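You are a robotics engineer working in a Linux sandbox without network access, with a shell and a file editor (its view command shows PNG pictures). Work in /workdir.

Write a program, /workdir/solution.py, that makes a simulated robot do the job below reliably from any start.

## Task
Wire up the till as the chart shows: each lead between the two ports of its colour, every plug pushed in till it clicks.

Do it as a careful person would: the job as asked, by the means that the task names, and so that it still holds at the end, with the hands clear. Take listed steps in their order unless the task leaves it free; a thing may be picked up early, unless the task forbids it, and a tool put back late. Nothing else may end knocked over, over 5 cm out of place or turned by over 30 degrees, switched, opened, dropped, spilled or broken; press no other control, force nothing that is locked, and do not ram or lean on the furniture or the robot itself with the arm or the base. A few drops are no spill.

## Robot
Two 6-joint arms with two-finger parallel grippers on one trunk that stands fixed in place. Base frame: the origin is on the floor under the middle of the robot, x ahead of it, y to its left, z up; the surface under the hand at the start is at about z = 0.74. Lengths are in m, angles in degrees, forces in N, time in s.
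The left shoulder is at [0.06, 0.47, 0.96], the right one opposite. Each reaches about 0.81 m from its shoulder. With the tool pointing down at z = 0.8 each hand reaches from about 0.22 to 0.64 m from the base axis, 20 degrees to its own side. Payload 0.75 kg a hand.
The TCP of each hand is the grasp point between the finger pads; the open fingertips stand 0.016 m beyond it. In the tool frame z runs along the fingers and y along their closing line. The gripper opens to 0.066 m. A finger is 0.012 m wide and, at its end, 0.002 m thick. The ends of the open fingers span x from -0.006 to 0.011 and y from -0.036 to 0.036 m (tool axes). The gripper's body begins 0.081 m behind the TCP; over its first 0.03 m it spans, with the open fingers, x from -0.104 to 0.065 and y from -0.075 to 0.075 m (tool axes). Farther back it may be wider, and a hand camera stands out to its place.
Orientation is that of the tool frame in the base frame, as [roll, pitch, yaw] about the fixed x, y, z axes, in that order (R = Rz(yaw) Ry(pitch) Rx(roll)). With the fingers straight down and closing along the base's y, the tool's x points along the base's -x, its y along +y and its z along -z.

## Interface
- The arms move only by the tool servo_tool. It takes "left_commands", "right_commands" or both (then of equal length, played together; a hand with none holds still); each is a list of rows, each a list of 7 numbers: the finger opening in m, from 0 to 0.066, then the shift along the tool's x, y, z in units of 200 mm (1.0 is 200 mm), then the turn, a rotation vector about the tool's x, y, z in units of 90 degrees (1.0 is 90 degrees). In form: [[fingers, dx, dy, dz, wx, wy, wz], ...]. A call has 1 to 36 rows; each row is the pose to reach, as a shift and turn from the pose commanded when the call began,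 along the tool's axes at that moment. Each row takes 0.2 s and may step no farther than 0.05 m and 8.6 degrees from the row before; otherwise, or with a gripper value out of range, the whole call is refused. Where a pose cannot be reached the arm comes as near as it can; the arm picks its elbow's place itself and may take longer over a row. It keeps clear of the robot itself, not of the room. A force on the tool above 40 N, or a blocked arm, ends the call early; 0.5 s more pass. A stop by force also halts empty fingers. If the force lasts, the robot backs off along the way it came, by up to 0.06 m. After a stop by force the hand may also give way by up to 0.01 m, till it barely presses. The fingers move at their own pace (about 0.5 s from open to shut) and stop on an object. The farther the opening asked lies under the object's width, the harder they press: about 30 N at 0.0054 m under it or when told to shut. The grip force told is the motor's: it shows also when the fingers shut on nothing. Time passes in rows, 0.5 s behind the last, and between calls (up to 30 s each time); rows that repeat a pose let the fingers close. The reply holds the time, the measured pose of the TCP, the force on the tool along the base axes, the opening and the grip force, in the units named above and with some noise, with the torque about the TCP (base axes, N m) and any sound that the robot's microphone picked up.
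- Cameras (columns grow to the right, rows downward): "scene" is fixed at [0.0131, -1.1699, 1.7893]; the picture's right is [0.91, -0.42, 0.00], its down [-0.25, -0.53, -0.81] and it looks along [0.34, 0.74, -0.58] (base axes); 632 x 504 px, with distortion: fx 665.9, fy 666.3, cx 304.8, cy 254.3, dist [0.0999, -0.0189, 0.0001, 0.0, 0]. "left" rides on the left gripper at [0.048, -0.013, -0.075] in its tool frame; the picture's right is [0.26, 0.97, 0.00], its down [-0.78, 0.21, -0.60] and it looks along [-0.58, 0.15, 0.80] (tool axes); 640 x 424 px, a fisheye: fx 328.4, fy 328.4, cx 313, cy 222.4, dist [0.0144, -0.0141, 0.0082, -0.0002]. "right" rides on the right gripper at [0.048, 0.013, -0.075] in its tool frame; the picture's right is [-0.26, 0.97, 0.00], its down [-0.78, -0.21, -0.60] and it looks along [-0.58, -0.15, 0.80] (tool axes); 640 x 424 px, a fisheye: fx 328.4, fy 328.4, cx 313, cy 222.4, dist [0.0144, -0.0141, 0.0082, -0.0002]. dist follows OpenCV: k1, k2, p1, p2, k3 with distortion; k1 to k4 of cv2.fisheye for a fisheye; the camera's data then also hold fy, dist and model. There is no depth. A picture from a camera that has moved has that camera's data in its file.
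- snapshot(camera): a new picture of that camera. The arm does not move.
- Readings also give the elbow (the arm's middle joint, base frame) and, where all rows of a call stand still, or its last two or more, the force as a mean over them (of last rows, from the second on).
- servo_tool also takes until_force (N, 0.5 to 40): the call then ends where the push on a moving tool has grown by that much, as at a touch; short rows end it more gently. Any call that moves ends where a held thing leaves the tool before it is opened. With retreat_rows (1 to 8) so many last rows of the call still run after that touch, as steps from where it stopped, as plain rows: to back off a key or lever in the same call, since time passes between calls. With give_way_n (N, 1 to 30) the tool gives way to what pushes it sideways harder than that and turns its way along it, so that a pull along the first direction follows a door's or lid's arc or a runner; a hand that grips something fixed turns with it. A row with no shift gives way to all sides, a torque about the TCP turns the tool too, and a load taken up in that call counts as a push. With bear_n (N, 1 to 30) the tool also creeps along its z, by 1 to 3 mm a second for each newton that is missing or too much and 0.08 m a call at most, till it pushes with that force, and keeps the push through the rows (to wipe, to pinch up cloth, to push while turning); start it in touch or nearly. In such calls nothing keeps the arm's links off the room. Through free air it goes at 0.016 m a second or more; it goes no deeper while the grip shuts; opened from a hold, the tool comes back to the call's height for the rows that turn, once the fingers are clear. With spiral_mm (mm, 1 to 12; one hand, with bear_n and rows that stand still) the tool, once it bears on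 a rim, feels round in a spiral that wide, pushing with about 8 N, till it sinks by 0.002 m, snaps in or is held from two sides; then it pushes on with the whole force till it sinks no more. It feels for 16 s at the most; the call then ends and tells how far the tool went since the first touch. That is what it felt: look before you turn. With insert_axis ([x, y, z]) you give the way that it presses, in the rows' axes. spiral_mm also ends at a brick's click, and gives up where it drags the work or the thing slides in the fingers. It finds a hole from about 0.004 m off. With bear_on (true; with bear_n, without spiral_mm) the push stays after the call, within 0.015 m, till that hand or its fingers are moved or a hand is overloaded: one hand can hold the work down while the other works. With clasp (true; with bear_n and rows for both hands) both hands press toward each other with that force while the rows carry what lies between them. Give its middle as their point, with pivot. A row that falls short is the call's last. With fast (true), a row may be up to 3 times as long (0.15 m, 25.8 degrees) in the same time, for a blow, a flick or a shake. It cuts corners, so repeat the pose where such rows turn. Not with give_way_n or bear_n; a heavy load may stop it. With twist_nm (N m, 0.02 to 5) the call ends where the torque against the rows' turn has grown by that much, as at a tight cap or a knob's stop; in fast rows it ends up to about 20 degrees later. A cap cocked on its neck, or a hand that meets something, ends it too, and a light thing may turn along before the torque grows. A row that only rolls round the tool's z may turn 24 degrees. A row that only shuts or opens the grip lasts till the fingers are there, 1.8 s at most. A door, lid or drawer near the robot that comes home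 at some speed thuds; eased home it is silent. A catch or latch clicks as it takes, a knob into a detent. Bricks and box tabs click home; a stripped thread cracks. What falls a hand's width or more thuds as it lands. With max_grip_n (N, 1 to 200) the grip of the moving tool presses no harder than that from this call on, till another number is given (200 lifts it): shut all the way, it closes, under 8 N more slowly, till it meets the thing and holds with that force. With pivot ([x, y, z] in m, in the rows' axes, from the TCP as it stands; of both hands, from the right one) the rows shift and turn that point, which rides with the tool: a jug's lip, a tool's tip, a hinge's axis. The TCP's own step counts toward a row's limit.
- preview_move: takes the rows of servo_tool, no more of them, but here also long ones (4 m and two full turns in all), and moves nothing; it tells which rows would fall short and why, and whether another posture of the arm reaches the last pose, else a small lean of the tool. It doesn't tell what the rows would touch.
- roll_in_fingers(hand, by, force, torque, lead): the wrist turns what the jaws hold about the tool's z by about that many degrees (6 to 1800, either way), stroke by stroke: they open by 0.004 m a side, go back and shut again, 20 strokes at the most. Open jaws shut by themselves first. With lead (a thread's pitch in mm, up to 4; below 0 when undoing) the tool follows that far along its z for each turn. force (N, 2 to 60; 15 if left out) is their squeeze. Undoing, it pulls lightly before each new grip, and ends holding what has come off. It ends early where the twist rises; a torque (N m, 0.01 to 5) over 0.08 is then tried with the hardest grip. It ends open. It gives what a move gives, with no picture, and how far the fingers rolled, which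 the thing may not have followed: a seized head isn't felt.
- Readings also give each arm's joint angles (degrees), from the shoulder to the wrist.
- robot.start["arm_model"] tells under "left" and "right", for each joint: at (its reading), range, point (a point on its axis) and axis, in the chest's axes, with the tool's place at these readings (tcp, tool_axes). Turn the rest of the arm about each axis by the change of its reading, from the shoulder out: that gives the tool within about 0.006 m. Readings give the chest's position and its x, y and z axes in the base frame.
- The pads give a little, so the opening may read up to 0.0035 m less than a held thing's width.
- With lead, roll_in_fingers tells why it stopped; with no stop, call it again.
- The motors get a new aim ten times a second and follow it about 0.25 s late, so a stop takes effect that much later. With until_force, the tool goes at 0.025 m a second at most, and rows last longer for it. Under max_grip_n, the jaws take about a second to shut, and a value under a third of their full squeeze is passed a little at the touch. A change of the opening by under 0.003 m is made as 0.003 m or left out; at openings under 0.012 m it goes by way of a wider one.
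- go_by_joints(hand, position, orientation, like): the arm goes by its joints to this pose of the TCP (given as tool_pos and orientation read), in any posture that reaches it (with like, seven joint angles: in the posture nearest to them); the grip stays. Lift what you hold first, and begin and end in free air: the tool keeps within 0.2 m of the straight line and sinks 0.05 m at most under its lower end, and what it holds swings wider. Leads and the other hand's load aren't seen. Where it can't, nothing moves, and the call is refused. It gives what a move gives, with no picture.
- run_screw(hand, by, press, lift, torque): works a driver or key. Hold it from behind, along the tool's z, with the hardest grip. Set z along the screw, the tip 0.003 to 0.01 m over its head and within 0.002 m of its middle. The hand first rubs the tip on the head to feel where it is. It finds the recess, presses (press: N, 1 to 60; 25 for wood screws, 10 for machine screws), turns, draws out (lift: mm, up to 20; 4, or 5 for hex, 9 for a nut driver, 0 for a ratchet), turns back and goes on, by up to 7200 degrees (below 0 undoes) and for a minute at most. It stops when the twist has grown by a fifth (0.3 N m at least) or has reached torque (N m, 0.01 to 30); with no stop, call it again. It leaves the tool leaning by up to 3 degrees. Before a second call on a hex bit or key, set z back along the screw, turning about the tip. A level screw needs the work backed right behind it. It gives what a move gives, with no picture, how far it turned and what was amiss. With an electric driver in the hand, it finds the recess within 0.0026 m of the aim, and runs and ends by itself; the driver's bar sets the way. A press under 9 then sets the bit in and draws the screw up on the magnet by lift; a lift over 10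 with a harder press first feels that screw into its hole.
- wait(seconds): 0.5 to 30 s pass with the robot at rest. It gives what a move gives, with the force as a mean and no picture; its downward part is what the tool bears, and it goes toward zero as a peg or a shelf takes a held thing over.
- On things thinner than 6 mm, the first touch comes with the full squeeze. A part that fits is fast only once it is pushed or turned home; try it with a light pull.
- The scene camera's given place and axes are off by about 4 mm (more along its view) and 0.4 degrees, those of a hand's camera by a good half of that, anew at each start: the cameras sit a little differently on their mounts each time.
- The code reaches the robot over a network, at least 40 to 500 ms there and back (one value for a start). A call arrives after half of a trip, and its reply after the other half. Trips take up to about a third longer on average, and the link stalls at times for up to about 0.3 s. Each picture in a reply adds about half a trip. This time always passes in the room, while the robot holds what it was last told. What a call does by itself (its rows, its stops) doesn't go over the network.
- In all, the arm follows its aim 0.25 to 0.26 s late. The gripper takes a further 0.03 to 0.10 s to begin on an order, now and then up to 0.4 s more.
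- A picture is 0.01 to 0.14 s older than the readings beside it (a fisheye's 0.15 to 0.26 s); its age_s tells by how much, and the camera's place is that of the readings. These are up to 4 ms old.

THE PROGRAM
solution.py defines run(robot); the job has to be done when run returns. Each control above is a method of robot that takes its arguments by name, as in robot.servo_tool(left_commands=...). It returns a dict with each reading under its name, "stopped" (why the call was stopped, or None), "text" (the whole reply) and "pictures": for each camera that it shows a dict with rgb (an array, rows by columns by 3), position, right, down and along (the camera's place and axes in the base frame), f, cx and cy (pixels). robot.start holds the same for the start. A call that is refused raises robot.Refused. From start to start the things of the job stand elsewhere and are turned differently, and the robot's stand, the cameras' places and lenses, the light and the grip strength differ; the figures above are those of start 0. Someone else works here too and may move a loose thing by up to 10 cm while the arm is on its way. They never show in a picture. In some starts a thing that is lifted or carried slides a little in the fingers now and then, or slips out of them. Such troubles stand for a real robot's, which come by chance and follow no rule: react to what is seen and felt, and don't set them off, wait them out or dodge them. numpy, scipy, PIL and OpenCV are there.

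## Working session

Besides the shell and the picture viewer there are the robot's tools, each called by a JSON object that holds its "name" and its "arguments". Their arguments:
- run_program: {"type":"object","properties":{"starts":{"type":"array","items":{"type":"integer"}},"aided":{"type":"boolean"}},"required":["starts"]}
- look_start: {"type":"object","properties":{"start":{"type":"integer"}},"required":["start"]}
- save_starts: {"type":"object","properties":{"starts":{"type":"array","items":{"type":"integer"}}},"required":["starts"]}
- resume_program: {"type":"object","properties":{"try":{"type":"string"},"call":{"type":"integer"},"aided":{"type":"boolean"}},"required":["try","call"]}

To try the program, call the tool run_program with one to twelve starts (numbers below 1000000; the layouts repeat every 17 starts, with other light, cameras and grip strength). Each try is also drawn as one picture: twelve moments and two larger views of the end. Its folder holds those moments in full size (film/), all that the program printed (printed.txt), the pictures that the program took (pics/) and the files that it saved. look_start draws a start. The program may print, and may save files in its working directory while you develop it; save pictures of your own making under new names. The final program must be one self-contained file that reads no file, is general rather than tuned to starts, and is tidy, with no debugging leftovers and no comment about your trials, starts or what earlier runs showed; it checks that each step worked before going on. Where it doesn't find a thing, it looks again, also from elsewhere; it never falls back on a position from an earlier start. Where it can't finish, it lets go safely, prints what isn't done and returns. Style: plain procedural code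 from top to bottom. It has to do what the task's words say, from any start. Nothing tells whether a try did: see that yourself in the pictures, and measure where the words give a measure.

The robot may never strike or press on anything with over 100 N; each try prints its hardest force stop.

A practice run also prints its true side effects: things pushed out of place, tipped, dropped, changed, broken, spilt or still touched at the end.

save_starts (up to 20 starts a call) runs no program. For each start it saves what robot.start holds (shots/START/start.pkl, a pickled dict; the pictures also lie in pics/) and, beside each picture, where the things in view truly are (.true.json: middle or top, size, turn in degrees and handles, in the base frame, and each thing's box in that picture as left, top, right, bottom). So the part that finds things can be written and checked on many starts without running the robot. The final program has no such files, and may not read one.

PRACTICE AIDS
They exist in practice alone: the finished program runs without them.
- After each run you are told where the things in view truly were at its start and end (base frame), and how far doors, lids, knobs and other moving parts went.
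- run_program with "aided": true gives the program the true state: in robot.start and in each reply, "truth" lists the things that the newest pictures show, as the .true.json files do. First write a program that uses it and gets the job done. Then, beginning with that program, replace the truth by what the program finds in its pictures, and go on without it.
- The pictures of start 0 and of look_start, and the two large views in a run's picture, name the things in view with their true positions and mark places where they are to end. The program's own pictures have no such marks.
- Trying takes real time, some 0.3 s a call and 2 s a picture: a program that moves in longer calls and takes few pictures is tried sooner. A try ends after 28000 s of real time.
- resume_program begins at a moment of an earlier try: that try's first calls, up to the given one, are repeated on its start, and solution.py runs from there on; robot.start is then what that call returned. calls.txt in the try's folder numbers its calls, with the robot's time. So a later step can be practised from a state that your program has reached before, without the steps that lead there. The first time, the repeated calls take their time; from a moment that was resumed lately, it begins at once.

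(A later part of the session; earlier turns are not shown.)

```bash
cd /workdir && cat src/c_motion.py src/d_world.py src/e_plan.py
```

```text
# ---------------------------------------------------------------- moving

def tool_turn(yaw, tilt, lean=0.0):
    """The fingers point down and by the tilt toward the heading; the camera looks that way from behind them."""
    return rot_z(yaw) @ rot_x(lean) @ rot_y(np.pi - tilt)


def backed(pose, distance):
    return pose @ frame((0, 0, -distance))


def joint_room(q):
    """By how many degrees the joints stay within their working range; below zero they do not."""
    return min((q / RAD - JOINT_RANGE[0]).min(), (JOINT_RANGE[1] - q / RAD).min())


def between(a, b, step, turn):
    """Poses along the straight way from a to b, b included."""
    way = frame_twist(inverse(a) @ b)
    count = int(max(1, np.ceil(np.linalg.norm(way[:3]) / step), np.ceil(np.linalg.norm(way[3:]) / turn)))
    return [a @ twist_frame(way * k / count) for k in range(1, count + 1)]


def swing(a, b):
    """Readings along the way on which every joint turns evenly."""
    count = int(np.ceil(abs((b - a) * [1.3, 1.3, 1, 0.8, 0.8, 0.7]).max() / (4 * RAD))) + 1
    return [a + (b - a) * k / count for k in range(1, count + 1)]


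def listen(reply):
    HEARD.append(str(reply.get("heard", "")))
    return reply


def trailing(arm, q):
    """By how much the joints read beyond their aims at this posture; the shoulder's share grows with the reach."""
    reach = arm["upper"] * np.sin(q[1] + arm["crank"]) + arm["fore"] * np.sin(q[1] + q[2])
    return np.where(arm["way"] > 0, *LAG) * [1, reach / 0.43, 1, 1, 1, 1]


def send(robot, hand, aims, **options):
    """Gives the motors these aims one after the other, in as many rows and calls as that takes."""
    arm = ARM[hand]
    aims = [pose for a, b in zip([arm["aim"]] + aims, aims) for pose in between(a, b, 0.047, 8 * RAD)]
    for first in range(0, len(aims), 36):
        part = aims[first:first + 36]
        ways = [frame_twist(inverse(arm["aim"]) @ aim) for aim in part]
        rows = [[float(v) for v in (arm["opening"], *way[:3] / 0.2, *way[3:] / (np.pi / 2))] for way in ways]
        reply = listen(robot.servo_tool(**{hand + "_commands": rows}, **options))
        arm["joints"], arm["width"] = joints_for(hand, read_pose(reply, hand)), reply[hand + "_gripper_width"]
        arm["force"] = np.array(reply.get(hand + "_mean force", reply[hand + "_ft_force"]))
        if "the measured one" in reply["text"]:
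            arm["aim"] = read_pose(reply, hand)
        elif reply["stopped"] or "out of reach" in reply["text"]:
            arm["aim"] = pose_for(hand, arm["joints"] - trailing(arm, arm["joints"]))
        else:
            arm["aim"] = part[-1]
            continue
        raise RuntimeError(f"the {hand} arm was held up")


def follow(robot, hand, path):
    """Takes the joints through these readings. Each joint trails its aim by its friction, so the aim runs ahead."""
    arm = ARM[hand]
    aim, last, turned, aims = joints_for(hand, arm["aim"]), arm["joints"], arm["joints"], []
    for q in path:
        moves = abs(q - last) > 0.03 * RAD
        turned = np.where(moves & (np.sign(q - last) != arm["way"]), last, turned)
        arm["way"] = np.where(moves, np.sign(q - last), arm["way"])
        aim = np.where(moves, q - trailing(arm, q), aim)
        last = np.where(moves, q, last)
        aims.append(pose_for(hand, aim))
    send(robot, hand, aims + aims[-1:] * 2)
    # A joint that has just slid some way tells where its aim really is.
    slid = (arm["joints"] - turned) * arm["way"] > 0.3 * RAD
    arm["aim"] = pose_for(hand, np.where(slid, arm["joints"] - trailing(arm, arm["joints"]), aim))


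def go_straight(robot, hand, *poses, step=0.02):
    stops = [true_tool(hand), *poses]
    follow(robot, hand, [readings_for(hand, pose) for a, b in zip(stops, stops[1:]) for pose in between(a, b, step, 6 * RAD)])


def step_aim(robot, hand, step):
    send(robot, hand, [pose_for(hand, joints_for(hand, ARM[hand]["aim"]) + step)] * 3)


def nudge(robot, hand, pose):
    """A small step: the aim moves by what is missing, and through most of the play of a joint that has to turn back."""
    arm = ARM[hand]
    step = readings_for(hand, pose) - arm["joints"]
    back = (step * arm["way"] < 0) & (abs(step) > np.array([0.08, 0.1, 0.12, 0.6, 0.4, 0.6]) * RAD)
    arm["way"] = np.where(back, -arm["way"], arm["way"])
    step_aim(robot, hand, step + 0.7 * back * arm["way"] * (LAG[1] - LAG[0]))


def ease_off(robot, hand):
    """Takes the push off the tool without moving it."""
    arm = ARM[hand]
    send(robot, hand, [pose_for(hand, arm["joints"] - trailing(arm, arm["joints"]))] * 2)


def set_fingers(robot, hand, opening):
    ARM[hand]["opening"] = opening
    send(robot, hand, [ARM[hand]["aim"]] * 5)


def look(robot, hand):
    return make_view(hand, listen(robot.snapshot(camera=hand))["pictures"][hand])


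# ---------------------------------------------------------------- what stands where

def port_pose(port):
    return FACES[port["device"]] @ frame((0, port["offset"], 0))


def note_port(port, pose):
    FACES[port["device"]] = frame(pose[:3, 3], rot_z(heading(pose))) @ frame((0, -port["offset"], 0))


def empty_ports(colour):
    return [port for port in PORTS if port["colour"] == colour and not port["wired"]]


def seated(port):
    """The pose of a plug that is home in this port."""
    return port_pose(port) @ frame((-BODY[port["colour"]][0], 0, 0))


def plug_box(colour, pose):
    length = BODY[colour][0] + (TIP[colour] + BOOT[0]) / 2
    return pose @ frame(((TIP[colour] - BOOT[0]) / 2, 0, 0)), (length, *BODY[colour][1:])


def device_boxes():
    return [(face @ frame(((front + back) / 2, 0, top - 0.2 - PORT_Z)), ((back - front) / 2, half, 0.2))
            for name, face in FACES.items() for front, back, half, top in DEVICES[name]["boxes"]]


def obstacles(loose=()):
    """The boxes to keep clear of: the deck, the devices, the plugs in them and these loose plugs."""
    boxes = [(frame((DECK[0] - 0.5, 0, DECK[1] - 0.02)), (0.5, 1.0, 0.02))] + device_boxes()
    boxes += [plug_box(port["colour"], seated(port)) for port in PORTS if port["wired"]]
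    return boxes + [plug_box(plug["colour"], plug["pose"]) for plug in loose]


def clearance(points, boxes):
    into = np.array([inverse(pose) for pose, _ in boxes])
    local = points @ into[:, :3, :3].transpose(0, 2, 1) + into[:, None, :3, 3]
    return box_distance(local, np.array([half for _, half in boxes])[:, None], 0).min()


def hand_points(opening):
    """Points on the outside of the gripper in the tool's frame; the first eight are the corners of the fingertips."""
    fingers = [(x, side * (opening / 2 + y), 0.016 - t) for t in (0, 0.008, 0.016, 0.03, 0.045, 0.06, 0.075)
               for x in (-0.002 - 0.2 * t, 0.008 + 0.32 * t) for y in (0, 0.002 + 0.37 * t) for side in (-1, 1)]
    wide = max(0.064, opening / 2 + 0.042)
    body = [(x, y * wide, z) for z in (-0.081, -0.12) for y in (-1, -0.5, 0, 0.5, 1) for x in (-0.035, 0, 0.035)]
    ends = [(x, y, z) for z in (-0.081, -0.12) for y in (-0.035, 0, 0.035) for x in (-0.104, -0.07, 0.065)]
    return np.array(fingers + body + ends)


def cords_at(points):
    cells = np.round((points[..., :2] - GRID[0, 0, :2]) / CELL).astype(int).clip(0, np.array(CORDS.shape) - 1)
    return CORDS[cells[..., 0], cells[..., 1]]


def on_open_table(view, plug):
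    """False for what only seems to lie on the table: a spot inside a device, or one behind a plug that is home."""
    eye, place = view["camera"][:3, 3], plug["pose"][:3, 3]
    homes = [seated(port)[:3, 3] for port in PORTS if port["wired"] and port["colour"] == plug["colour"]]
    return (clearance(place[None], obstacles()[:1] + device_boxes()) > 0
            and all(np.linalg.norm(np.cross(home - eye, unit(place - eye))) > 0.012 for home in homes))


def is_gone(view, plug):
    """Whether a near view shows bare table where the plug was."""
    shape = plug_look(view, plug["colour"], plug["pose"])[2]
    bare = view["wood"] & ~view["mask"][plug["colour"]]
    return gap(plug["pose"], view["camera"]) < 0.31 and shape.sum() > 50 and bare[shape].mean() > 0.8


def take_in(view):
    """Brings the loose plugs and the map of the cords up to date. Gives the plugs that the view shows."""
    shown, bodies = [], np.zeros(view["wood"].shape, bool)
    for colour in COLOURS:
        seen = [plug for plug in find_plugs(view, colour) if on_open_table(view, plug)]
        seen.sort(key=lambda plug: -plug["merit"])
        known = [plug for plug in LOOSE[colour] if not is_gone(view, plug)]
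        LOOSE[colour] = []
        for plug in [plug for plug in seen if gap(plug["pose"], view["camera"]) < 0.31] + known + seen:
            apart = all(gap(plug["pose"], other["pose"]) > 0.013 for other in LOOSE[colour])
            if apart and len(LOOSE[colour]) < len(empty_ports(colour)):
                LOOSE[colour].append(plug)
        for plug in LOOSE[colour]:
            bodies |= ndimage.binary_dilation(plug_look(view, colour, plug["pose"])[2], iterations=4)
        shown += seen
    local = apply(inverse(view["camera"]), GRID)
    pixels, near = to_pixels(view["lens"], local), np.linalg.norm(local, axis=-1) < 0.31
    CORDS[near & (sample(view["wood"] | bodies, pixels) > 0.5)] = 0
    for number, colour in enumerate(COLOURS, 1):
        CORDS[near & (sample(view["mask"][colour] & ~bodies, pixels) > 0.5)] = number
    return shown


def place_devices(marks, views):
    """Sets the devices' faces from the ports among the landmarks. False if they do not add up to the chart."""
    places = {}
    for colour in COLOURS:
        found = sorted((mark for mark in marks if mark["kind"] == ("port", colour)), key=lambda mark: -len(mark["sights"]))
        found = [mark_place(mark) for mark in found]
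        pair = found[:1] + [place for place in found if np.linalg.norm(place - found[0]) > 0.04][:1]
        if len(pair) < 2:
            return False
        for port, place in zip(empty_ports(colour), sorted(pair, key=lambda place: -place[1])):
            places[port["device"], colour] = place
    for name, device in DEVICES.items():
        spots = np.array([places[name, colour] for colour in device["ports"]])
        offsets = np.array(list(device["ports"].values()))
        if len(spots) > 1:
            yaw = np.arctan2(spots[-1, 0] - spots[0, 0], spots[0, 1] - spots[-1, 1])
        else:
            poses = [(gap(pose, view["camera"]), pose) for view in views for pose in find_ports(view, *device["ports"])
                     if np.linalg.norm(pose[:3, 3] - spots[0]) < 0.03]
            yaw = np.average([heading(pose) for _, pose in poses], weights=[far ** -4 for far, _ in poses]) if poses else 0.0
        middles = spots - offsets[:, None] * rot_z(yaw)[:, 1]
        if np.ptp(middles, axis=0).max() > 0.012:
            return False
        FACES[name] = frame([*middles.mean(axis=0)[:2], PORT_Z], rot_z(yaw))
    return True


# ---------------------------------------------------------------- routes

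def post(hand, x, y, z, yaw, tilt):
    """A pose given for the left hand in metres and degrees, mirrored for the right one."""
    return frame((x, y * SIDE[hand], z), tool_turn(yaw * SIDE[hand] * RAD, tilt * RAD))


def route_margin(hand, path):
    """How far (m) the gripper stays off things along these readings."""
    points, boxes = hand_points(max(ARM[hand]["opening"], ARM[hand]["width"])), obstacles()
    points = np.vstack([points, PAD + [[-0.028, 0, 0.012], [0.025, 0, 0]]]) if ARM[hand]["opening"] == 0 else points
    places = [apply(true_tool(hand, q), points) for q in path]
    return min(min(clearance(place, boxes), place[:, 2].min() - TABLE_Z - 0.02) for place in places)


def travel(robot, hand, goal):
    """Goes through free air by the lowest route that keeps clear of things."""
    arm, here = ARM[hand], true_tool(hand)
    last = readings_for(hand, goal)
    enough = min(0.025, route_margin(hand, [arm["joints"]]), route_margin(hand, [last])) - 0.003
    routes = []
    for inward, up in ((0, 0), (0, 0.025), (0.4, 0.025), (0, 0.06), (0.6, 0.06), (1, 0.11), (1, 0.17)):
        vias = [shifted(pose, (inward * (0.31 - pose[0, 3]), 0, np.clip(0.82 + up - pose[2, 3], 0, up))) for pose in (here, goal)]
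        stops = [arm["joints"]] + [readings_for(hand, via) for via in vias if up] + [last]
        path = [q for a, b in zip(stops, stops[1:]) for q in swing(a, b)]
        routes.append((route_margin(hand, path), path))
        if routes[-1][0] >= enough and all(joint_room(q) > -3 for q in stops[1:]):
            break
    else:
        margin, path = max(routes, key=lambda route: route[0])
        if margin < min(0, enough):
            raise RuntimeError(f"the {hand} arm has no free route")
    follow(robot, hand, path)


def take_turn(robot, hand):
    """Parks the other arm, so that this one has the table to itself."""
    other = HANDS[1 - HANDS.index(hand)]
    parked = post(other, 0.28, 0.46, 1.0, 0, 0)
    if gap(true_tool(other), parked) > 0.05:
        travel(robot, other, parked)


# ---------------------------------------------------------------- choosing grips and places

def tool_at_port(port, held, depth, off=(0.0, 0.0)):
    """The tool's pose with the held plug's tip this deep in the port; below zero it is before the face."""
    colour = port["colour"]
    return port_pose(port) @ frame((depth - BODY[colour][0] - TIP[colour], *off)) @ inverse(held)


def port_room(hand, port, held):
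    """The joints' room in degrees while the held plug goes into the port; below zero it cannot be done."""
    home = tool_at_port(port, held, TIP[port["colour"]])
    if clearance(apply(home, hand_points(0.03)), obstacles()) < 0.003:
        return -1.0
    return min(joint_room(readings_for(hand, tool_at_port(port, held, depth))) for depth in (-0.05, 0.025))


def held_as_planned(tilt):
    return inverse(frame(-tool_turn(0, tilt * RAD) @ PAD - [0.004, 0, 0], tool_turn(0, tilt * RAD)))


def grip_opening(plug, grip):
    width = 2 * BOOT[1] if grip["along"] < -0.015 else 2 * BODY[plug["colour"]][2 if plug["on_side"] else 1]
    return width + grip["spare"]


def grasp_pose(plug, grip):
    """The tool's pose with the fingers on either side of the plug and their tips at the table."""
    yaw = heading(plug["pose"]) + np.pi * grip["reverse"]
    turn = tool_turn(yaw, grip["tilt"] * RAD, grip["lean"] * RAD)
    pose = frame(apply(plug["pose"], np.array([grip["along"], 0, 0])) - turn @ PAD, turn)
    under = plug["pose"][2, 3] - BODY[plug["colour"]][1 if plug["on_side"] else 2]
    floor = np.clip(under, TABLE_Z - 0.003, TABLE_Z + 0.001)
    up = rot_z(yaw) @ rot_x(grip["lean"] * RAD)[:, 2]
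    return shifted(pose, up / up[2] * (floor - apply(pose, hand_points(grip_opening(plug, grip))[:8])[:, 2].min()))


def grip_trouble(plug, grip):
    """What speaks against a grip where the plug lies: little room for the joints, or things under the fingers."""
    pose, opening = grasp_pose(plug, grip), grip_opening(plug, grip)
    room = min(joint_room(readings_for(grip["hand"], backed(pose, back))) for back in (0, 0.07))
    if room < 0:
        return np.inf
    points = np.vstack([apply(backed(pose, back), hand_points(opening)) for back in (0, 0.03)])
    fixed = clearance(points, obstacles())
    if fixed < 0.004 or apply(pose, hand_points(opening)[56:])[:, 2].min() < TABLE_Z + 0.008:
        return np.inf
    others = [plug_box(p["colour"], p["pose"]) for plugs in LOOSE.values() for p in plugs if gap(p["pose"], plug["pose"]) > 0.008]
    loose = clearance(points, others) if others else 1.0
    across = np.linspace((opening - grip["spare"]) / 2 + 0.001, opening / 2 + 0.003, 5)
    swept = np.array([(x, side * y, 0.014) for x in np.linspace(-0.006, 0.012, 8) for y in across for side in (-1, 1)])
    cords = np.mean(cords_at(apply(pose, swept)) > 0)
    return (0.12 * max(0, 8 - room) + 150 * max(0, 0.01 - fixed) + 1200 * max(0, 0.003 - loose)
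            + min(6, 50 * cords) + sum(2.5 * likeness(plug, grip, *miss) for miss in MISSES))


def likeness(plug, grip, missed_pose, missed_grip):
    """How much a grip resembles one that has failed."""
    if gap(plug["pose"], missed_pose) > 0.02:
        return 0.0
    return np.mean([grip[key] == missed_grip[key] for key in ("hand", "tilt", "lean", "reverse", "along")]) ** 3


def port_cost(plug, port):
    """A lead stays uncrossed if its left plug goes to its left port."""
    ports = empty_ports(plug["colour"])
    others = [p for p in LOOSE[plug["colour"]] if gap(p["pose"], plug["pose"]) > 0.008]
    if len(ports) < 2 or not others:
        return 0.0
    is_left = rot_z(heading(plug["pose"]))[:, 1] @ (plug["pose"] - others[0]["pose"])[:3, 3] > 0
    return 0.0 if is_left == (port is ports[0]) else 1.0


def choose_grip(plug, hands=HANDS):
    """The best grip for a plug: one that takes it straight to a port, or else one to lay it somewhere better."""
    grips = []
    for hand in hands:
        for tilt in (25, 20, 30, 15, 35, 10, 40, 45, 0, -10, -20):
            ways = [(port_cost(plug, port) + 0.12 * max(0, 8 - room), port) for port in empty_ports(plug["colour"])
                    for room in [port_room(hand, port, held_as_planned(tilt))] if room > 0 and tilt >= 10 and not plug["on_side"]]
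            way_cost, port = min(ways, key=lambda way: way[0], default=(0, None))
            for lean, reverse, along, spare in itertools.product((0, 10, -10, 20, -20, 30, -30, 38, -38), (False, True),
                                                                 (-0.004, -0.009, 0.003, 0.009, -0.022), (0.014, 0.008)):
                direct = port is not None and abs(lean) <= 20 and not reverse and abs(along + 0.003) < 0.007
                cost = way_cost + 0.02 * abs(tilt - 25) if direct else 3.5 + 0.02 * abs(tilt - (0 if plug["on_side"] else 15))
                cost += 0.07 * abs(lean) + 0.5 * reverse + 70 * abs(along + 0.004) + 0.5 * ((spare < 0.01) != (abs(lean) > 15))
                grips.append({"hand": hand, "tilt": tilt, "lean": lean, "reverse": reverse, "along": along, "spare": spare,
                              "port": port if direct else None, "cost": cost})
    best = None
    for grip in sorted(grips, key=lambda grip: grip["cost"]):
        if best and grip["cost"] >= best["cost"]:
            break
        grip["cost"] += grip_trouble(plug, grip)
        if grip["cost"] < (best["cost"] if best else np.inf):
            best = grip
    return best


def tool_at_rest(colour, held, spot, roll):
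    """The tool's pose with the held plug at a spot (x, y, heading), rolled, and it or the gripper just on the table."""
    pose = frame([spot[0], spot[1], TABLE_Z], rot_z(spot[2]) @ rot_x(roll)) @ inverse(held)
    hand = apply(pose, hand_points(0.02))[:, 2]
    lowest = min(hand[:56].min(), hand[56:].min() - 0.008, apply(pose @ held, plug_points(colour)[0])[:, 2].min())
    return shifted(pose, (0, 0, TABLE_Z + 0.0005 - lowest))


def choose_rest(hand, colour, held, on_side, port):
    """Where to lay the held plug so that a hand can take it to a port: the tool's pose there."""
    ports = [port] if port else empty_ports(colour)
    takers = [(h, tilt) for p in ports for h in HANDS for tilt in (15, 25, 35) if port_room(h, p, held_as_planned(tilt)) > 3]
    others = [p for plugs in LOOSE.values() for p in plugs]
    boxes, here = obstacles(others), true_tool(hand) @ held
    anchors = [port_pose(p) for p in PORTS if p["colour"] == colour and p["wired"]]
    own = COLOURS.index(colour) + 1
    space = ndimage.distance_transform_edt((CORDS == 0) | (CORDS == own) & (len(anchors) > 0)) * CELL
    spots = []
    for x, y, yaw in itertools.product(np.arange(0.27, 0.48, 0.02), np.arange(-0.4, 0.36, 0.02), np.arange(-60, 61, 20) * RAD):
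        plug = lying_plug(colour, x, y, yaw, False)
        axis = apply(plug, np.array([[a, 0, 0] for a in (-0.04, -0.02, 0, 0.02)]))
        cells = np.round((axis[:, :2] - GRID[0, 0, :2]) / CELL).astype(int)
        cost = 100 * max(0, 0.035 - space[cells[:, 0], cells[:, 1]].min()) + 4 * gap(plug, here) + 15 * max(0, 0.32 - x)
        cost += 0.5 * np.arccos(np.clip(plug[:3, 0] @ here[:3, 0], -1, 1)) + sum(30 * max(0, gap(plug, a) - 0.25) for a in anchors)
        spots.append((cost, (x, y, yaw), plug, axis))
    best = (np.inf, None)
    for cost, spot, plug, axis in sorted(spots, key=lambda s: s[0]):
        if cost >= best[0]:
            break
        cost += 80 * max(0, 0.045 - clearance(axis, boxes)) + 60 * max(0, 0.07 - clearance(axis, device_boxes()))
        if cost >= best[0]:
            continue
        rooms = [min(joint_room(readings_for(h, plug @ frame(turn=rot_z(swerve)) @ inverse(held_as_planned(tilt))))
                     for swerve in (-0.6, 0.6)) for h, tilt in takers]
        cost += 0.3 * np.clip(12 - max(rooms, default=0), 0, 20)
        for roll in (48 * RAD, -48 * RAD) if on_side else (0.0,):
            pose = tool_at_rest(colour, held, spot, roll + on_side * np.sign(here[2, 1]) * np.pi / 2)
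            room = min(joint_room(readings_for(hand, p)) for p in (pose, backed(pose, 0.07), shifted(pose, (0, 0, 0.05))))
            if cost < best[0] and room > 2 and clearance(apply(pose, hand_points(0.035)), boxes) > 0.008:
                best = (cost, pose)
    return best[1]
```

```bash
cd /workdir && cat src/f_act.py src/g_main.py
```

```text
# ---------------------------------------------------------------- looking for things

def view_from(robot, hand, place):
    take_turn(robot, hand)
    travel(robot, hand, post(hand, *place))
    return look(robot, hand)


def survey(robot):
    """Looks over the table with both hands' cameras, learns the arms' errors and finds the devices and the plugs."""
    views = []
    for places in (POSTS[:6], POSTS[6:]):
        views += [view_from(robot, hand, place) for hand in HANDS[::-1] for place in places]
        marks = calibrate(views)
        if place_devices(marks, views):
            for view in views:
                take_in(view)
            return
    raise RuntimeError("the eight ports were not all found")


def search(robot, colour):
    """Looks from one post after another, near the colour's cord first, till one of its loose plugs shows."""
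    cord = GRID[CORDS == COLOURS.index(colour) + 1]
    middle = np.median(cord, axis=0) if len(cord) else np.zeros(3)
    for hand, place in sorted(itertools.product(HANDS, POSTS), key=lambda p: gap(post(p[0], *p[1]), frame(middle))):
        take_in(view_from(robot, hand, place))
        if LOOSE[colour]:
            return
    raise RuntimeError(f"no loose {colour} plug was found")


def forget(plug):
    LOOSE[plug["colour"]] = [p for p in LOOSE[plug["colour"]] if gap(p["pose"], plug["pose"]) > 0.013]


def sight(robot, hand, plug):
    """The plug as a new picture shows it."""
    view, colour = look(robot, hand), plug["colour"]
    seen = [p for p in take_in(view) if p["colour"] == colour and gap(p["pose"], plug["pose"]) < 0.02]
    if seen:
        return min(seen, key=lambda p: gap(p["pose"], plug["pose"]))
    pose, rim = fit(view, colour, plug_rim, plug["pose"], (0.003, 0.003, 0.003, 3, 3, 3), (10, 7, 4, 3, 2, 1.5))
    if rim > 0.045 and plug_look(view, colour, pose)[0] > 0.55:
        return dict(plug, pose=pose)
    forget(plug)
    raise RuntimeError(f"the {colour} plug is not where it was")


def squared(held, on_side):
    """A plug's pose in the tool's frame as shut fingers leave it: in the middle, with its sides along the pads."""
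    pitch = np.arctan2(held[2, 0], -held[0, 0])
    return frame(held[:3, 3] * [1, 0, 1], tool_turn(0, pitch).T @ rot_x(on_side * np.pi / 2))


def check_load(view):
    """Measures how the held plug sits in the fingers. False if the picture does not show that clearly."""
    arm = ARM[view["hand"]]
    load, tool, fits = arm["load"], true_tool(view["hand"], view["joints"]), []
    spread = np.array([0.003, 0.002, 0.003, 0.5, 5, 0.5])[[0, 2, 1, 3, 5, 4] if load["on_side"] else range(6)]
    for pitch, x, z in itertools.product((0, -12, 12, -25, 25, -40, 40), (0, -0.004, 0.004), (0, 0.004, -0.004)):
        slid = frame(PAD + [x, 0, z], rot_y(pitch * RAD)) @ frame(-PAD) @ squared(load["pose"], load["on_side"])
        pose, rim = fit(view, load["colour"], plug_rim, tool @ slid, spread)
        body, boot, _ = plug_look(view, load["colour"], pose)
        fits.append((rim + 0.03 * body + 0.02 * boot, pose))
        if fits[0][0] > 0.095:
            break
    merit, pose = max(fits, key=lambda f: f[0])
    if merit > 0.075:
        load["pose"] = inverse(tool) @ pose
    return merit > 0.075


def check_port(view, port):
    """Measures where the port is. False if the picture does not show it near its place."""
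    fits = []
    for x, y in itertools.product((0, 0.006, -0.006), (0, 0.004, -0.004, 0.008, -0.008)):
        guess = port_pose(port) @ frame((x, y, 0))
        fits.append(fit(view, port["colour"], plate_rim, guess, (0.005, 0.005, 0.002, 0.3, 0.3, 2)))
        if fits[0][1] > 0.08:
            break
    pose, rim = max(fits, key=lambda f: f[1])
    if rim > 0.05:
        note_port(port, pose)
    return rim > 0.05


# ---------------------------------------------------------------- handling a plug

def pick(robot, plug, grip):
    """Takes the plug off the table; the arm's load then tells how it is held."""
    hand, colour = grip["hand"], plug["colour"]
    arm = ARM[hand]
    take_turn(robot, hand)
    arm["opening"] = grip_opening(plug, grip)
    travel(robot, hand, backed(grasp_pose(plug, grip), 0.07))
    MISSES.append((plug["pose"], grip))
    plug = sight(robot, hand, plug)
    MISSES.pop()
    grip = choose_grip(plug, [hand])
    if grip is None:
        raise RuntimeError(f"the {hand} hand cannot take the {colour} plug")
    MISSES.append((plug["pose"], grip))
    arm["opening"] = grip_opening(plug, grip)
    if abs(frame_twist(inverse(true_tool(hand)) @ backed(grasp_pose(plug, grip), 0.07)) / np.repeat([0.015, 0.2], 3)).max() > 1:
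        travel(robot, hand, backed(grasp_pose(plug, grip), 0.07))
    go_straight(robot, hand, backed(grasp_pose(plug, grip), 0.022))
    plug = sight(robot, hand, plug)
    pose = grasp_pose(plug, grip)
    go_straight(robot, hand, backed(pose, 0.012), backed(pose, 0.004), step=0.006)
    for _ in range(3):
        nudge(robot, hand, pose)
        if abs(apply(inverse(pose), true_tool(hand)[:3, 3]) / [0.002, 0.0015, 0.001]).max() < 1:
            break
    set_fingers(robot, hand, 0.0)
    flat, edgewise = (abs(arm["width"] + 0.001 - 2 * half) < 0.0018 for half in BODY[colour][1:])
    by_boot = grip["along"] < -0.015 and 0.004 < arm["width"] < 0.011
    if not (flat or edgewise or by_boot):
        let_go(robot, hand, max(arm["width"] + 0.008, grip_opening(plug, grip)))
        raise RuntimeError(f"the fingers did not shut on the {colour} plug alone")
    MISSES.pop()
    forget(plug)
    on_side = plug["on_side"] if by_boot else not flat
    arm["load"] = {"colour": colour, "on_side": on_side, "port": grip["port"], "firm": not by_boot,
                   "pose": squared(inverse(true_tool(hand)) @ plug["pose"], on_side)}
    go_straight(robot, hand, shifted(true_tool(hand), (0, 0, 0.055)))
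    arm["load"]["firm"] &= check_load(look(robot, hand))


def let_go(robot, hand, opening):
    """Opens the fingers, draws them back and looks at what they have left."""
    ease_off(robot, hand)
    ARM[hand]["load"] = None
    set_fingers(robot, hand, opening)
    go_straight(robot, hand, backed(true_tool(hand), 0.065))
    view = look(robot, hand)
    take_in(view)
    return view


def lay_down(robot, hand):
    """Lays the held plug flat on the table, where it is easy to take to its port."""
    arm = ARM[hand]
    load = arm["load"]
    rest = choose_rest(hand, load["colour"], load["pose"], load["on_side"], load["port"])
    if rest is None:
        raise RuntimeError(f"there is no place to lay the {load['colour']} plug")
    travel(robot, hand, shifted(rest, (0, 0, 0.045)))
    go_straight(robot, hand, shifted(rest, (0, 0, 0.003)), step=0.012)
    nudge(robot, hand, rest)
    let_go(robot, hand, max(arm["width"], 2 * BODY[load["colour"]][1]) + 0.012)


def ports_in_reach(hand):
    """The empty ports that the held plug can go into, held as it is; the one it is meant for comes first."""
    load = ARM[hand]["load"]
    if not load["firm"] or load["on_side"] or load["pose"][0, 0] > -0.55 or load["pose"][2, 0] < 0.05:
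        return []
    ports = [port for port in empty_ports(load["colour"]) if port_room(hand, port, load["pose"]) > -1]
    return sorted(ports, key=lambda port: port is not load["port"])


def tip_in_port(hand, port):
    """Where the held plug's tip is in the port's frame."""
    plug = inverse(port_pose(port)) @ true_tool(hand) @ ARM[hand]["load"]["pose"]
    return plug[:3, 3] + plug[:3, 0] * (BODY[port["colour"]][0] + TIP[port["colour"]])


def line_up(robot, hand, port, off):
    """Brings the plug up before the port, measuring both anew on the way. False if it has to be taken anew."""
    load = ARM[hand]["load"]
    travel(robot, hand, tool_at_port(port, load["pose"], -0.062, off + [0, 0.008]))
    for depth, above in ((-0.042, 0.004), (-0.026, 0.002)):
        go_straight(robot, hand, tool_at_port(port, load["pose"], depth, off + [0, above]), step=0.008)
        view = look(robot, hand)
        load["firm"] = check_load(view)
        if not any(other is port for other in ports_in_reach(hand)):
            return False
        if not check_port(view, port):
            raise RuntimeError(f"the {port['colour']} port of the {port['device']} is not where it was")
    return True


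def creep(robot, hand, port, shift, push=np.zeros(3)):
    """Moves the aim by a shift and by a change of the tip's push, both along the port's axes.
    The shoulder and the elbow have much play, so the shift never turns them back."""
    arm, axes = ARM[hand], port_pose(port)[:3, :3]
    step = readings_for(hand, shifted(true_tool(hand), axes @ shift)) - arm["joints"]
    back = step * arm["way"] < 0
    step[1:3] *= ~back[1:3]
    if back[0] and abs(step[0]) > 0.05 * RAD:
        arm["way"][0] *= -1
        step[0] += 0.6 * arm["way"][0] * (LAG[1, 0] - LAG[0, 0])
    tip = apply(arm["load"]["pose"], np.array([BODY[port["colour"]][0] + TIP[port["colour"]], 0, 0]))
    step_aim(robot, hand, step + (axes @ push) @ jacobian(hand, tip) / STIFFNESS)


def push_home(robot, hand, port, off):
    """Creeps along the port's axis: by sight up to the port, and then so that the plug bears no load across it."""
    arm, axes = ARM[hand], port_pose(port)[:3, :3]
    free = [arm["force"]]
    HEARD.clear()
    while len(free) < 15 and (tip := tip_in_port(hand, port))[0] < -0.0025:
        creep(robot, hand, port, [np.clip(-0.4 * tip[0], 0.002, 0.004), *0.6 * (off - tip[1:])])
        free.append(arm["force"])
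    free, touched = np.median(free[-4:], axis=0), False
    for _ in range(45):
        tip, push = tip_in_port(hand, port), (free - arm["force"]) @ axes
        if (push[0] > 8 and tip[0] < 0.004) or push[0] > 22 or tip[0] > TIP[port["colour"]] + 0.01:
            return False
        touched = touched or push[0] > 2 or tip[0] > 0.003
        if touched:
            creep(robot, hand, port, [0.0012, 0, 0], push * [0, -0.9, -0.9])
        else:
            creep(robot, hand, port, [0.0012, *0.4 * (off - tip[1:])])
        if any("snap" in sound for sound in HEARD):
            return True
    return False


def follow_device(hand, port):
    """A device that has slid before the plug is where the plug's front now is."""
    beyond = tip_in_port(hand, port)[0] - TIP[port["colour"]]
    note_port(port, port_pose(port) @ frame((max(beyond, 0), 0, 0)))


def plug_in(robot, hand, port):
    """Puts the held plug into the port, or backs away with it if that fails."""
    arm = ARM[hand]
    for _ in range(4):
        off = np.array(AIM_OFFSETS[port["tries"] % len(AIM_OFFSETS)])
        if not line_up(robot, hand, port, off):
            return
        port["tries"] += 1
        clicked = push_home(robot, hand, port, off)
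        ease_off(robot, hand)
        follow_device(hand, port)
        if clicked:
            port["wired"] = True
            let_go(robot, hand, arm["width"] + 0.011)
            return
        go_straight(robot, hand, shifted(true_tool(hand), -0.035 * port_pose(port)[:3, 0]), step=0.005)


# ---------------------------------------------------------------- the job

def next_plug(robot, rounds):
    """The plug to take next, and the grip for it: easy ones first, and a lead that is begun before the others."""
    open_colours = [colour for colour in COLOURS if empty_ports(colour)]
    ranks = {colour: 2.5 * len(empty_ports(colour)) + 0.5 * ORDER.index(colour) + 2 * max(0, rounds[colour] - 4)
             for colour in open_colours}
    first = min(ranks, key=ranks.get)
    if not LOOSE[first]:
        rounds[first] += 1
        search(robot, first)
    choices = [(ranks[colour] + grip["cost"], plug, grip) for colour in open_colours for plug in LOOSE[colour]
               for grip in [choose_grip(plug)] if grip]
    if not choices:
        LOOSE[first].clear()
        raise RuntimeError("no plug can be taken")
    return min(choices, key=lambda choice: choice[0])[1:]


def empty_hands(robot):
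    """After a mishap: a plug that is still held is laid down, and both hands come up clear of things."""
    for hand, arm in ARM.items():
        if arm["load"] and arm["width"] < 0.003:
            arm["load"] = None
        if true_tool(hand)[2, 3] < 0.8:
            ease_off(robot, hand)
            if not arm["load"] and arm["opening"] == 0:
                set_fingers(robot, hand, arm["width"] + 0.012)
            way = -0.03 * (true_tool(hand) @ arm["load"]["pose"])[:3, 0] if arm["load"] else np.zeros(3)
            go_straight(robot, hand, shifted(true_tool(hand), way), backed(shifted(true_tool(hand), way), 0.04))
        if arm["load"]:
            lay_down(robot, hand)
        arm["opening"] = max(arm["opening"], 0.03)


def wire_up(robot):
    rounds = dict.fromkeys(COLOURS, 0)
    for _ in range(40):
        if all(port["wired"] for port in PORTS):
            return
        try:
            empty_hands(robot)
            plug, grip = next_plug(robot, rounds)
            rounds[plug["colour"]] += 1
            pick(robot, plug, grip)
            for port in ports_in_reach(grip["hand"])[:1]:
                plug_in(robot, grip["hand"], port)
        except (RuntimeError, robot.Refused) as trouble:
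            print(f"Trying again: {trouble}.")


def job(robot):
    for hand in HANDS:
        set_up_arm(robot.start, hand)
    try:
        survey(robot)
        wire_up(robot)
    except (RuntimeError, robot.Refused) as trouble:
        print(f"Giving up: {trouble}.")
    try:
        empty_hands(robot)
        for hand in HANDS:
            take_turn(robot, hand)
    except (RuntimeError, robot.Refused) as trouble:
        print(f"The hands could not be cleared: {trouble}.")
    for port in PORTS:
        if not port["wired"]:
            print(f"Not done: the {port['colour']} port of the {port['device']} has no plug.")
```

```bash
cd /workdir && cat dev/x.py dev/e9.py dev/trace.py dev/rec.py dev/build.sh dev/full.py dev/p.sh
```

```text
# ---- experiment helpers
def tr(key,near):
    T=[t for t in LOG[-1].get('truth',[]) if key in t['name']]
    if not T: return None
    t=min(T,key=lambda t:np.linalg.norm(t['centre']-near)); return t['centre'],t['yaw']+90,t['tilt'],t['foot_top_z']
def report(robot,hand,port,free,tag='',pic=True):
    ax=port_pose(port)[:3,:3]; tip=tip_in_port(hand,port); f=(free-ARM[hand]['force'])@ax
    e=Rotation.from_matrix((true_tool(hand)@ARM[hand]['load']['pose'])[:3,:3]).as_euler('xyz',degrees=True)
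    s=f'[{len(LOG)-1}] {tag} tip {(tip*1000).round(1)} push {f.round(1)} ang {e.round(1)} w {ARM[hand]["width"]}'
    if pic:
        listen(robot.snapshot(camera=hand)); s+=f" | {tr(port['colour']+' plug',port_pose(port)[:3,3])} {(tr(port['device'],port_pose(port)[:3,3]) or [0,0])[:2]}"
    print(s); return tip,f
def approach(robot,hand,port,off):
    arm=ARM[hand]; free=[arm['force']]
    while len(free)<15 and (tip:=tip_in_port(hand,port))[0]<-0.003:
        _creep(robot,hand,port,[np.clip(-0.4*tip[0],0.002,0.004),*0.6*(off-tip[1:])]); free.append(arm['force'])
    return np.median(free[-4:],axis=0)
def push_to(robot,hand,port,free,off,depth,most,gain=0.5,n=30,pic=True):
    HEARD.clear()
    for k in range(n):
        tip,f=report(robot,hand,port,free,'push',pic and tip_in_port(hand,port)[0]>0)
        if tip[0]>depth or f[0]>most or any('snap' in s for s in HEARD): break
        if f[0]>2 or tip[0]>0.001: _creep(robot,hand,port,[0.0012,0,0],f*[0,-gain,-gain])
        else: _creep(robot,hand,port,[0.0012,*0.4*(off-tip[1:])])
    return any('snap' in s for s in HEARD)
def tip_local(hand):
    l=ARM[hand]['load']; return apply(l['pose'],np.array([BODY[l['colour']][0]+TIP[l['colour']],0,0]))
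def approach2(robot,hand,port,off,turn=np.eye(3)):
    arm=ARM[hand]; free=[]; leads=[]
    while len(free)<15 and (tip:=tip_in_port(hand,port))[0]<-0.003:
        want=line(hand,port,tip[0]+np.clip(-0.4*tip[0],0.002,0.004),tip[1:]+0.6*(off-tip[1:]),turn)
        step=readings_for(hand,want)-arm['joints']; back=step*arm['way']<0
        step[1:3]*=~back[1:3]
        if back[0] and abs(step[0])>0.05*RAD:
            arm['way'][0]*=-1; step[0]+=0.6*arm['way'][0]*(LAG[1,0]-LAG[0,0])
        step_aim(robot,hand,step); free.append(arm['force']); leads.append(joints_for(hand,arm['aim'])-arm['joints'])
    print('leads',(np.array(leads)/RAD).round(2))
    return np.median(free[-4:],axis=0),np.median(leads[-4:],axis=0)
def line(hand,port,depth,off,turn=np.eye(3)):
    c=port['colour']
    return port_pose(port)@frame((depth,*off),turn)@frame((-BODY[c][0]-TIP[c],0,0))@inverse(ARM[hand]['load']['pose'])
def press2(robot,hand,port,free,lead,off,turn=np.eye(3),most=24,n=30,step=0.0012,pic=True,upto=0.02):
    arm=ARM[hand]; ax=port_pose(port)[:3,:3]; HEARD.clear()
    for k in range(n):
        J=jacobian(hand,tip_local(hand)); F=np.linalg.solve(J[:,:3].T,(STIFFNESS*(joints_for(hand,arm['aim'])-arm['joints']-lead))[:3])@ax
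        tip,f=report(robot,hand,port,free,f'F {F.round(1)}',pic and tip_in_port(hand,port)[0]>0.002 and k%2==0)
        if F[0]>most or tip[0]>upto or any('snap' in s for s in HEARD): break
        aim=readings_for(hand,line(hand,port,tip[0]+step,off,turn))+lead+max(F[0],0)*ax[:,0]@J/STIFFNESS
        send(robot,hand,[pose_for(hand,aim)]*3)
    return any('snap' in s for s in HEARD)
def touch(robot,hand,port,off):
    arm=ARM[hand]; ax=port_pose(port)[:3,:3]
    free=approach(robot,hand,port,off)
    for k in range(12):
        tip,f=report(robot,hand,port,free,'touch',False)
        if f[0]>1.2 or tip[0]>0.002: break
        _creep(robot,hand,port,[0.0009,*0.4*(off-tip[1:])])
    return free
def wiggle_rows(hand,port,aim,amp,kind):
    P=true_tool(hand)@ARM[hand]['load']['pose']@frame((BODY[port['colour']][0]+0.004,0,0)); T=true_tool(hand); q=ARM[hand]['joints']
    out=[]
    for w in kind:
        out.append(aim+readings_for(hand,P@twist_frame(np.r_[0,0,0,np.array(w)*amp*RAD])@inverse(P)@T)-q)
    return out
def press3(robot,hand,port,free,dF=1.5,most=24,n=30,pic=True,upto=0.02,follow=1.0,amp=0,kind=(),F=1.5):
    arm=ARM[hand]; ax=port_pose(port)[:3,:3]; HEARD.clear(); last=tip_in_port(hand,port)
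    for k in range(n):
        tip,f=report(robot,hand,port,free,f'F {F:.1f} dq {((joints_for(hand,arm["aim"])-arm["joints"])/RAD).round(2)}',pic and k%2==1)
        if F>most or tip[0]>upto or any('snap' in s for s in HEARD): break
        moved=max(tip[0]-last[0],0); last=np.maximum(tip,last)
        d=dF if moved<0.0005 else 0.0
        step=readings_for(hand,shifted(true_tool(hand),ax[:,0]*moved*follow))-arm['joints']+d*ax[:,0]@jacobian(hand,tip_local(hand))/STIFFNESS; F+=d
        aim=joints_for(hand,arm['aim'])+step
        send(robot,hand,[pose_for(hand,q) for q in wiggle_rows(hand,port,aim,amp,kind)]+[pose_for(hand,aim)]*3)
    return any('snap' in s for s in HEARD)
def main(robot):
    restore('/workdir/runs/013_start0',41); hand='right'; arm=ARM[hand]
    port=[p for p in PORTS if p['colour']=='green' and p['device']=='till'][0]
    note_port(port,frame((0.52205,-0.1570,0.7856),rot_z(0.0*RAD))); off=np.zeros(2)
    go_straight(robot,hand,line(hand,port,-0.02,off),step=0.004)
    free=touch(robot,hand,port,off)
    press3(robot,hand,port,free,most=27,n=30)
    ease_off(robot,hand); report(robot,hand,port,free,'eased')
    set_fingers(robot,hand,0.026); report(robot,hand,port,free,'opened')
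# ---- development only: tracing
def state(): return copy.deepcopy(dict(ARM=ARM,FACES=FACES,PORTS=PORTS,LOOSE=LOOSE,MISSES=MISSES))
_keep=Rec.keep
def _keep2(s,name,kw,r):
    d=_keep(s,name,kw,r); d.pop('arm'); d['state']=state()
    for p in d['pictures'].values():
        if 'rgb' in p: p['png']=cv2.imencode('.png',np.ascontiguousarray(p.pop('rgb')))[1]
    if name=='snapshot': d['cords']=np.uint8(CORDS)
    if r.get('stopped') or 'reach' in r.get('text','') or r.get('heard'): print(f'   [{len(LOG)}] !! stopped={r.get("stopped")} heard={r.get("heard")}',[l for l in r['text'].split('\n') if 'reach' in l or 'measured one' in l][:2])
    return d
Rec.keep=_keep2
def gs(g): return None if g is None else f"{g['hand']} t{g['tilt']} l{g['lean']} {'REV ' if g['reverse'] else ''}a{g['along']*1000:.0f} s{g['spare']*1000:.0f} -> {g['port'] and g['port']['device']} {g['cost']:.1f}"
def ps(p): return f"{p['colour']}{' SIDE' if p['on_side'] else ''} {pp(p['pose'])}"
def hs(hand):
    l=ARM[hand]['load']
    return None if not l else f"{(l['pose'][:3,3]*1000).round(1)} tilt {np.degrees(np.arctan2(l['pose'][2,0],-l['pose'][0,0])):.1f} side {l['on_side']} firm {l['firm']} w {ARM[hand]['width']}"
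def now(): return [d['time_s'] for d in LOG if 'time_s' in d][-1]
def truth(key):
    for d in LOG[::-1]:
        if d['pictures']: return [(t['centre'],t.get('yaw'),t.get('tilt')) for t in d.get('truth',[]) if key in t['name']]
def trace(name,before=None,after=None):
    f=globals()[name]
    def g(*a,**k):
        if before: print(f'[{len(LOG)-1}] t={now()} {name}',before(*a,**k))
        r=f(*a,**k)
        if after: print(f'[{len(LOG)-1}]    {name} ->',after(r,*a,**k))
        return r
    globals()[name]=g
def errs(): return ' | '.join(f"{h} {(e[:6]/RAD).round(1)} {(e[6:9]*1000).round(1)} {(e[9:12]/RAD).round(2)} {(e[12:15]*1000).round(1)} {(e[15:]/RAD).round(2)}" for h in HANDS for e in [ARM[h]['errors']])
trace('survey',None,lambda r,*a: errs()+'\n'+'\n'.join(f'      {n} {pp(f)}' for n,f in FACES.items())+'\n'+'\n'.join('      '+ps(p) for v in LOOSE.values() for p in v))
trace('search',lambda r,c:c)
trace('pick',lambda r,p,g:ps(p)+' '+gs(g),lambda x,r,p,g:hs(g['hand']))
trace('sight',None,lambda x,r,h,p:f"{ps(x)} rim {x['rim']:.3f} {truth(p['colour']+' plug') or ''}")
trace('grasp_pose') if 0 else None
trace('check_load',None,lambda x,v:f"{x} {hs(v['hand'])}")
trace('check_port',None,lambda x,v,p:f"{x} {pp(port_pose(p))} tip {(tip_in_port(v['hand'],p)*1000).round(1) if ARM[v['hand']]['load'] else ''}")
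trace('lay_down',lambda r,h:hs(h),lambda x,r,h:[ps(p) for v in LOOSE.values() for p in v])
trace('plug_in',lambda r,h,p:f"{h} {p['device']} {p['colour']} room {port_room(h,p,ARM[h]['load']['pose']):.0f}",lambda x,r,h,p:p['wired'])
_push=push_home; _creep=creep
def push_home(robot,hand,port,*a):
    global creep
    rec=[]; ax=port_pose(port)[:3,:3]; F0=[ARM[hand]['force']]; near=[False]
    def n(*a,**k):
        _creep(*a,**k); t=tip_in_port(hand,port)
        if not near[0]: F0.append(ARM[hand]['force'])
        f=(np.median(F0[-4:],axis=0)-ARM[hand]['force'])@ax
        rec.append('%.1f,%.1f,%.1f'%tuple(t*1000)+('(%.0f,%.0f,%.0f)'%tuple(f+0.001) if near[0] else ''))
        near[0]|=t[0]>=-0.0025
    creep=n
    try: r=_push(robot,hand,port,*a)
    finally: creep=_creep; print(f'[{len(LOG)-1}]    PUSH',port['device'],port['colour'],hand,a[0]*1000,' '.join(rec).replace('-0,','0,').replace('-0)','0)'))
    return r
def restore(path,call):
    L=pickle.load(open(path+'/log.pkl','rb')); S=L[call+1]['state']
    ARM.update(S['ARM']); FACES.update(S['FACES']); LOOSE.update(S['LOOSE']); MISSES[:]=S['MISSES']; PORTS[:]=S['PORTS']
    CORDS[:]=[d['cords'] for d in L[:call+2] if 'cords' in d][-1]
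# ---- development only
import pickle, time, copy, traceback
np.set_printoptions(precision=4,suppress=True,linewidth=200)
LOG=[]
class Rec:
    def __init__(s,robot):
        s.r=robot; s.start=robot.start; s.Refused=robot.Refused; s.n=0
        LOG.append(s.keep('start',{},robot.start))
    def keep(s,name,kw,r):
        d=dict(r); d['pictures']={c:dict(p) for c,p in r.get('pictures',{}).items()}; d['call']=name; d['kw']=kw; d['arm']=copy.deepcopy(ARM); return d
    def __getattr__(s,name):
        def f(**kw):
            r=getattr(s.r,name)(**kw); s.n+=1; LOG.append(s.keep(name,kw,r)); return r
        return f
def dump(): pickle.dump(LOG,open('log.pkl','wb'))
def extra(r): return [l for l in r['text'].split('\n') if l.split(':')[0] not in r or 'reach' in l or 'heard' in l or 'went' in l or 'stopped' in l]
def show(tag,r,h,ref=None):
    T=true_tool(h); a=ARM[h]
    e='' if ref is None else (frame_twist(inverse(ref)@T)*[1e3,1e3,1e3,1/RAD,1/RAD,1/RAD]).round(1)
    print(f'[{len(LOG)-1}]',tag,h,'t',r['time_s'],(T[:3,3]*1000).round(1),e,'dq',((a['joints']-joints_for(h,a['aim']))/RAD).round(2),'F',r.get(h+'_mean force',r[h+'_ft_force']),'w',r[h+'_gripper_width'],r[h+'_gripper_force'],r['stopped'],extra(r))
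def pp(T): return f"{(T[:3,3]*1000).round(1)} {Rotation.from_matrix(T[:3,:3]).as_euler('xyz',degrees=True).round(1)}"
def run(robot):
    try: main(Rec(robot))
    except Exception: traceback.print_exc(file=__import__('sys').stdout)
    dump()
#!/bin/bash
# dev/build.sh experiment
cd /workdir; cat src/[a-h]_*.py dev/rec.py dev/trace.py dev/x.py dev/$1.py > solution.py; python -m py_compile solution.py && wc -l solution.py
def main(robot): job(robot)
#!/bin/bash
# print the newest (or given) run's output
cd /workdir; d=$(ls -d runs/${1}* | tail -1); echo $d; sed -E 's/ \(\[0.619, -0.083.*//' $d/printed.txt | cut -c1-${2:-230}
```

```bash
cd /workdir && ls runs && dev/p.sh 016 250 && ls runs/016* && cat runs/016*/calls.txt | tail -5
```

```text
002_start0
003_start0
004_start0
004_start7
005_start0
006_start0
007_start0
008_start0
009_start0
010_start0
011_start0
012_start0
013_start0
014_start0
015_start0
016_start0
runs/016_start0
[7] touch tip [-0.9  0.6  0.3] push [ 0.2 -0.1 -0. ] ang [-0.1 -0.   0. ] w 0.0198
[8] touch tip [0.1 0.5 0.6] push [ 0.4  0.2 -0.1] ang [-0.1 -0.1  0. ] w 0.0198
[9] touch tip [0.6 0.9 0.5] push [ 1.8  0.7 -1.5] ang [-0.1 -0.1 -0.1] w 0.0198
[9] F 1.5 dq [-0.26  0.81 -0.73  0.22  0.55 -0.45] tip [0.6 0.9 0.5] push [ 1.8  0.7 -1.5] ang [-0.1 -0.1 -0.1] w 0.0198
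[10] F 3.0 dq [-0.32  0.68 -0.64 -0.22  0.34  0.19] tip [0.8 0.7 0.3] push [ 2.6 -0.2 -0.1] ang [-0.1  0.1  0.2] w 0.0198 | ([0.495, -0.153, 0.785], 0.0, 89, [0.778, 0.792])
[12] F 4.5 dq [-0.46  0.6  -0.61 -0.26  0.12  0.07] tip [1.4 0.2 0.5] push [ 1.2 -1.7  0.2] ang [-0.2  0.1  0.1] w 0.0198
[13] F 4.5 dq [-0.51  0.63 -0.65 -0.2   0.09 -0.11] tip [1.6 0.3 0.5] push [ 2.8  0.6 -0.4] ang [-0.2  0.1 -0. ] w 0.0198 | ([0.496, -0.153, 0.785], 0.0, 89, [0.778, 0.792])
[15] F 6.0 dq [-0.67  0.46 -0.47 -0.45 -0.21  0.12] tip [2.1 0.6 0.4] push [ 5.9  0.9 -0.2] ang [-0.3  0.1  0. ] w 0.0198
[16] F 7.5 dq [-0.8   0.44 -0.62 -0.59 -0.19  0.24] tip [2.5 0.5 0.4] push [ 1.9 -4.1 -0.9] ang [-0.3  0.1  0.1] w 0.0198 | ([0.497, -0.154, 0.785], 0.0, 89, [0.778, 0.792])
[18] F 9.0 dq [-0.93  0.43 -0.73 -0.87 -0.28  0.2 ] tip [2.6 0.2 0.4] push [ 9.3  1.8 -0.6] ang [-0.2  0.3 -0. ] w 0.0198
[19] F 10.5 dq [-1.09  0.33 -0.71 -0.98 -0.4   0.12] tip [2.8 0.2 0.4] push [ 8.2  0.4 -0.2] ang [-0.2  0.3 -0.1] w 0.0198 | ([0.497, -0.154, 0.785], 0.0, 89, [0.778, 0.792])
[21] F 12.0 dq [-1.22  0.25 -0.68 -1.08 -0.57  0.24] tip [ 3.5 -0.   0.6] push [ 7.6 -2.   0.2] ang [-0.3  0.2 -0.1] w 0.0198
[22] F 12.0 dq [-1.26  0.31 -0.8  -1.05 -0.52  0.17] tip [ 3.7 -0.   0.6] push [ 8.3 -1.3  0.5] ang [-0.3  0.2 -0.1] w 0.0198 | ([0.498, -0.154, 0.785], 0.0, 89, [0.778, 0.792])
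[24] F 13.5 dq [-1.35  0.23 -0.89 -1.26 -0.44  0.29] tip [ 4.3 -0.1  0.3] push [ 5.9 -5.6 -0.9] ang [-0.2  0.2 -0. ] w 0.0198
[25] F 13.5 dq [-1.35  0.29 -1.   -1.3  -0.34  0.21] tip [ 4.5 -0.1  0.3] push [ 8.1 -4.2 -1.6] ang [-0.1  0.3 -0.1] w 0.0198 | ([0.499, -0.154, 0.785], 0.0, 89, [0.778, 0.792])
[27] F 15.0 dq [-1.5   0.22 -1.05 -1.43 -0.41  0.23] tip [ 4.8 -0.1  0.3] push [ 7.3 -5.5 -2. ] ang [-0.1  0.3 -0.1] w 0.0198
[28] F 16.5 dq [-1.72  0.18 -1.11 -1.36 -0.5   0.12] tip [5.1 0.1 0.6] push [13.7 -1.5 -1.1] ang [-0.2  0.2 -0. ] w 0.0198 | ([0.5, -0.154, 0.785], 0.0, 89, [0.778, 0.792])
[30] F 18.0 dq [-1.81  0.11 -1.09 -1.84 -0.66  0.68] tip [5.3 0.1 0.5] push [18.7  2.3 -0.5] ang [-0.2  0.3  0.2] w 0.0198
   [31] !! stopped=None heard=snap []
[31] F 19.5 dq [-1.8   0.   -1.22 -1.54 -0.11  0.19] tip [ 8.1 -0.4  0.7] push [10.2 -4.5  1.7] ang [ 0.1 -0.1 -0. ] w 0.0198 | ([0.503, -0.154, 0.785], 0.0, 90, [0.778, 0.792])
[33] eased tip [ 8.2 -0.4  0.5] push [-4.6 -5.9 -4.1] ang [ 0.1 -0.  -0. ] w 0.0198 | ([0.503, -0.154, 0.785], 0.0, 90, [0.778, 0.792])
[35] opened tip [ 8.6 -0.2  0.5] push [-5.7 -5.3 -1.2] ang [ 0.2 -0.1 -0.1] w 0.0258 | ([0.503, -0.154, 0.785], 0.0, 90, [0.778, 0.792])
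calls.txt
film
film.png
log.pkl
pics
printed.txt
solution.py
73 172.6 s snapshot
74 174.2 s servo_tool
75 174.7 s snapshot
76 177.1 s servo_tool
77 177.6 s snapshot
```

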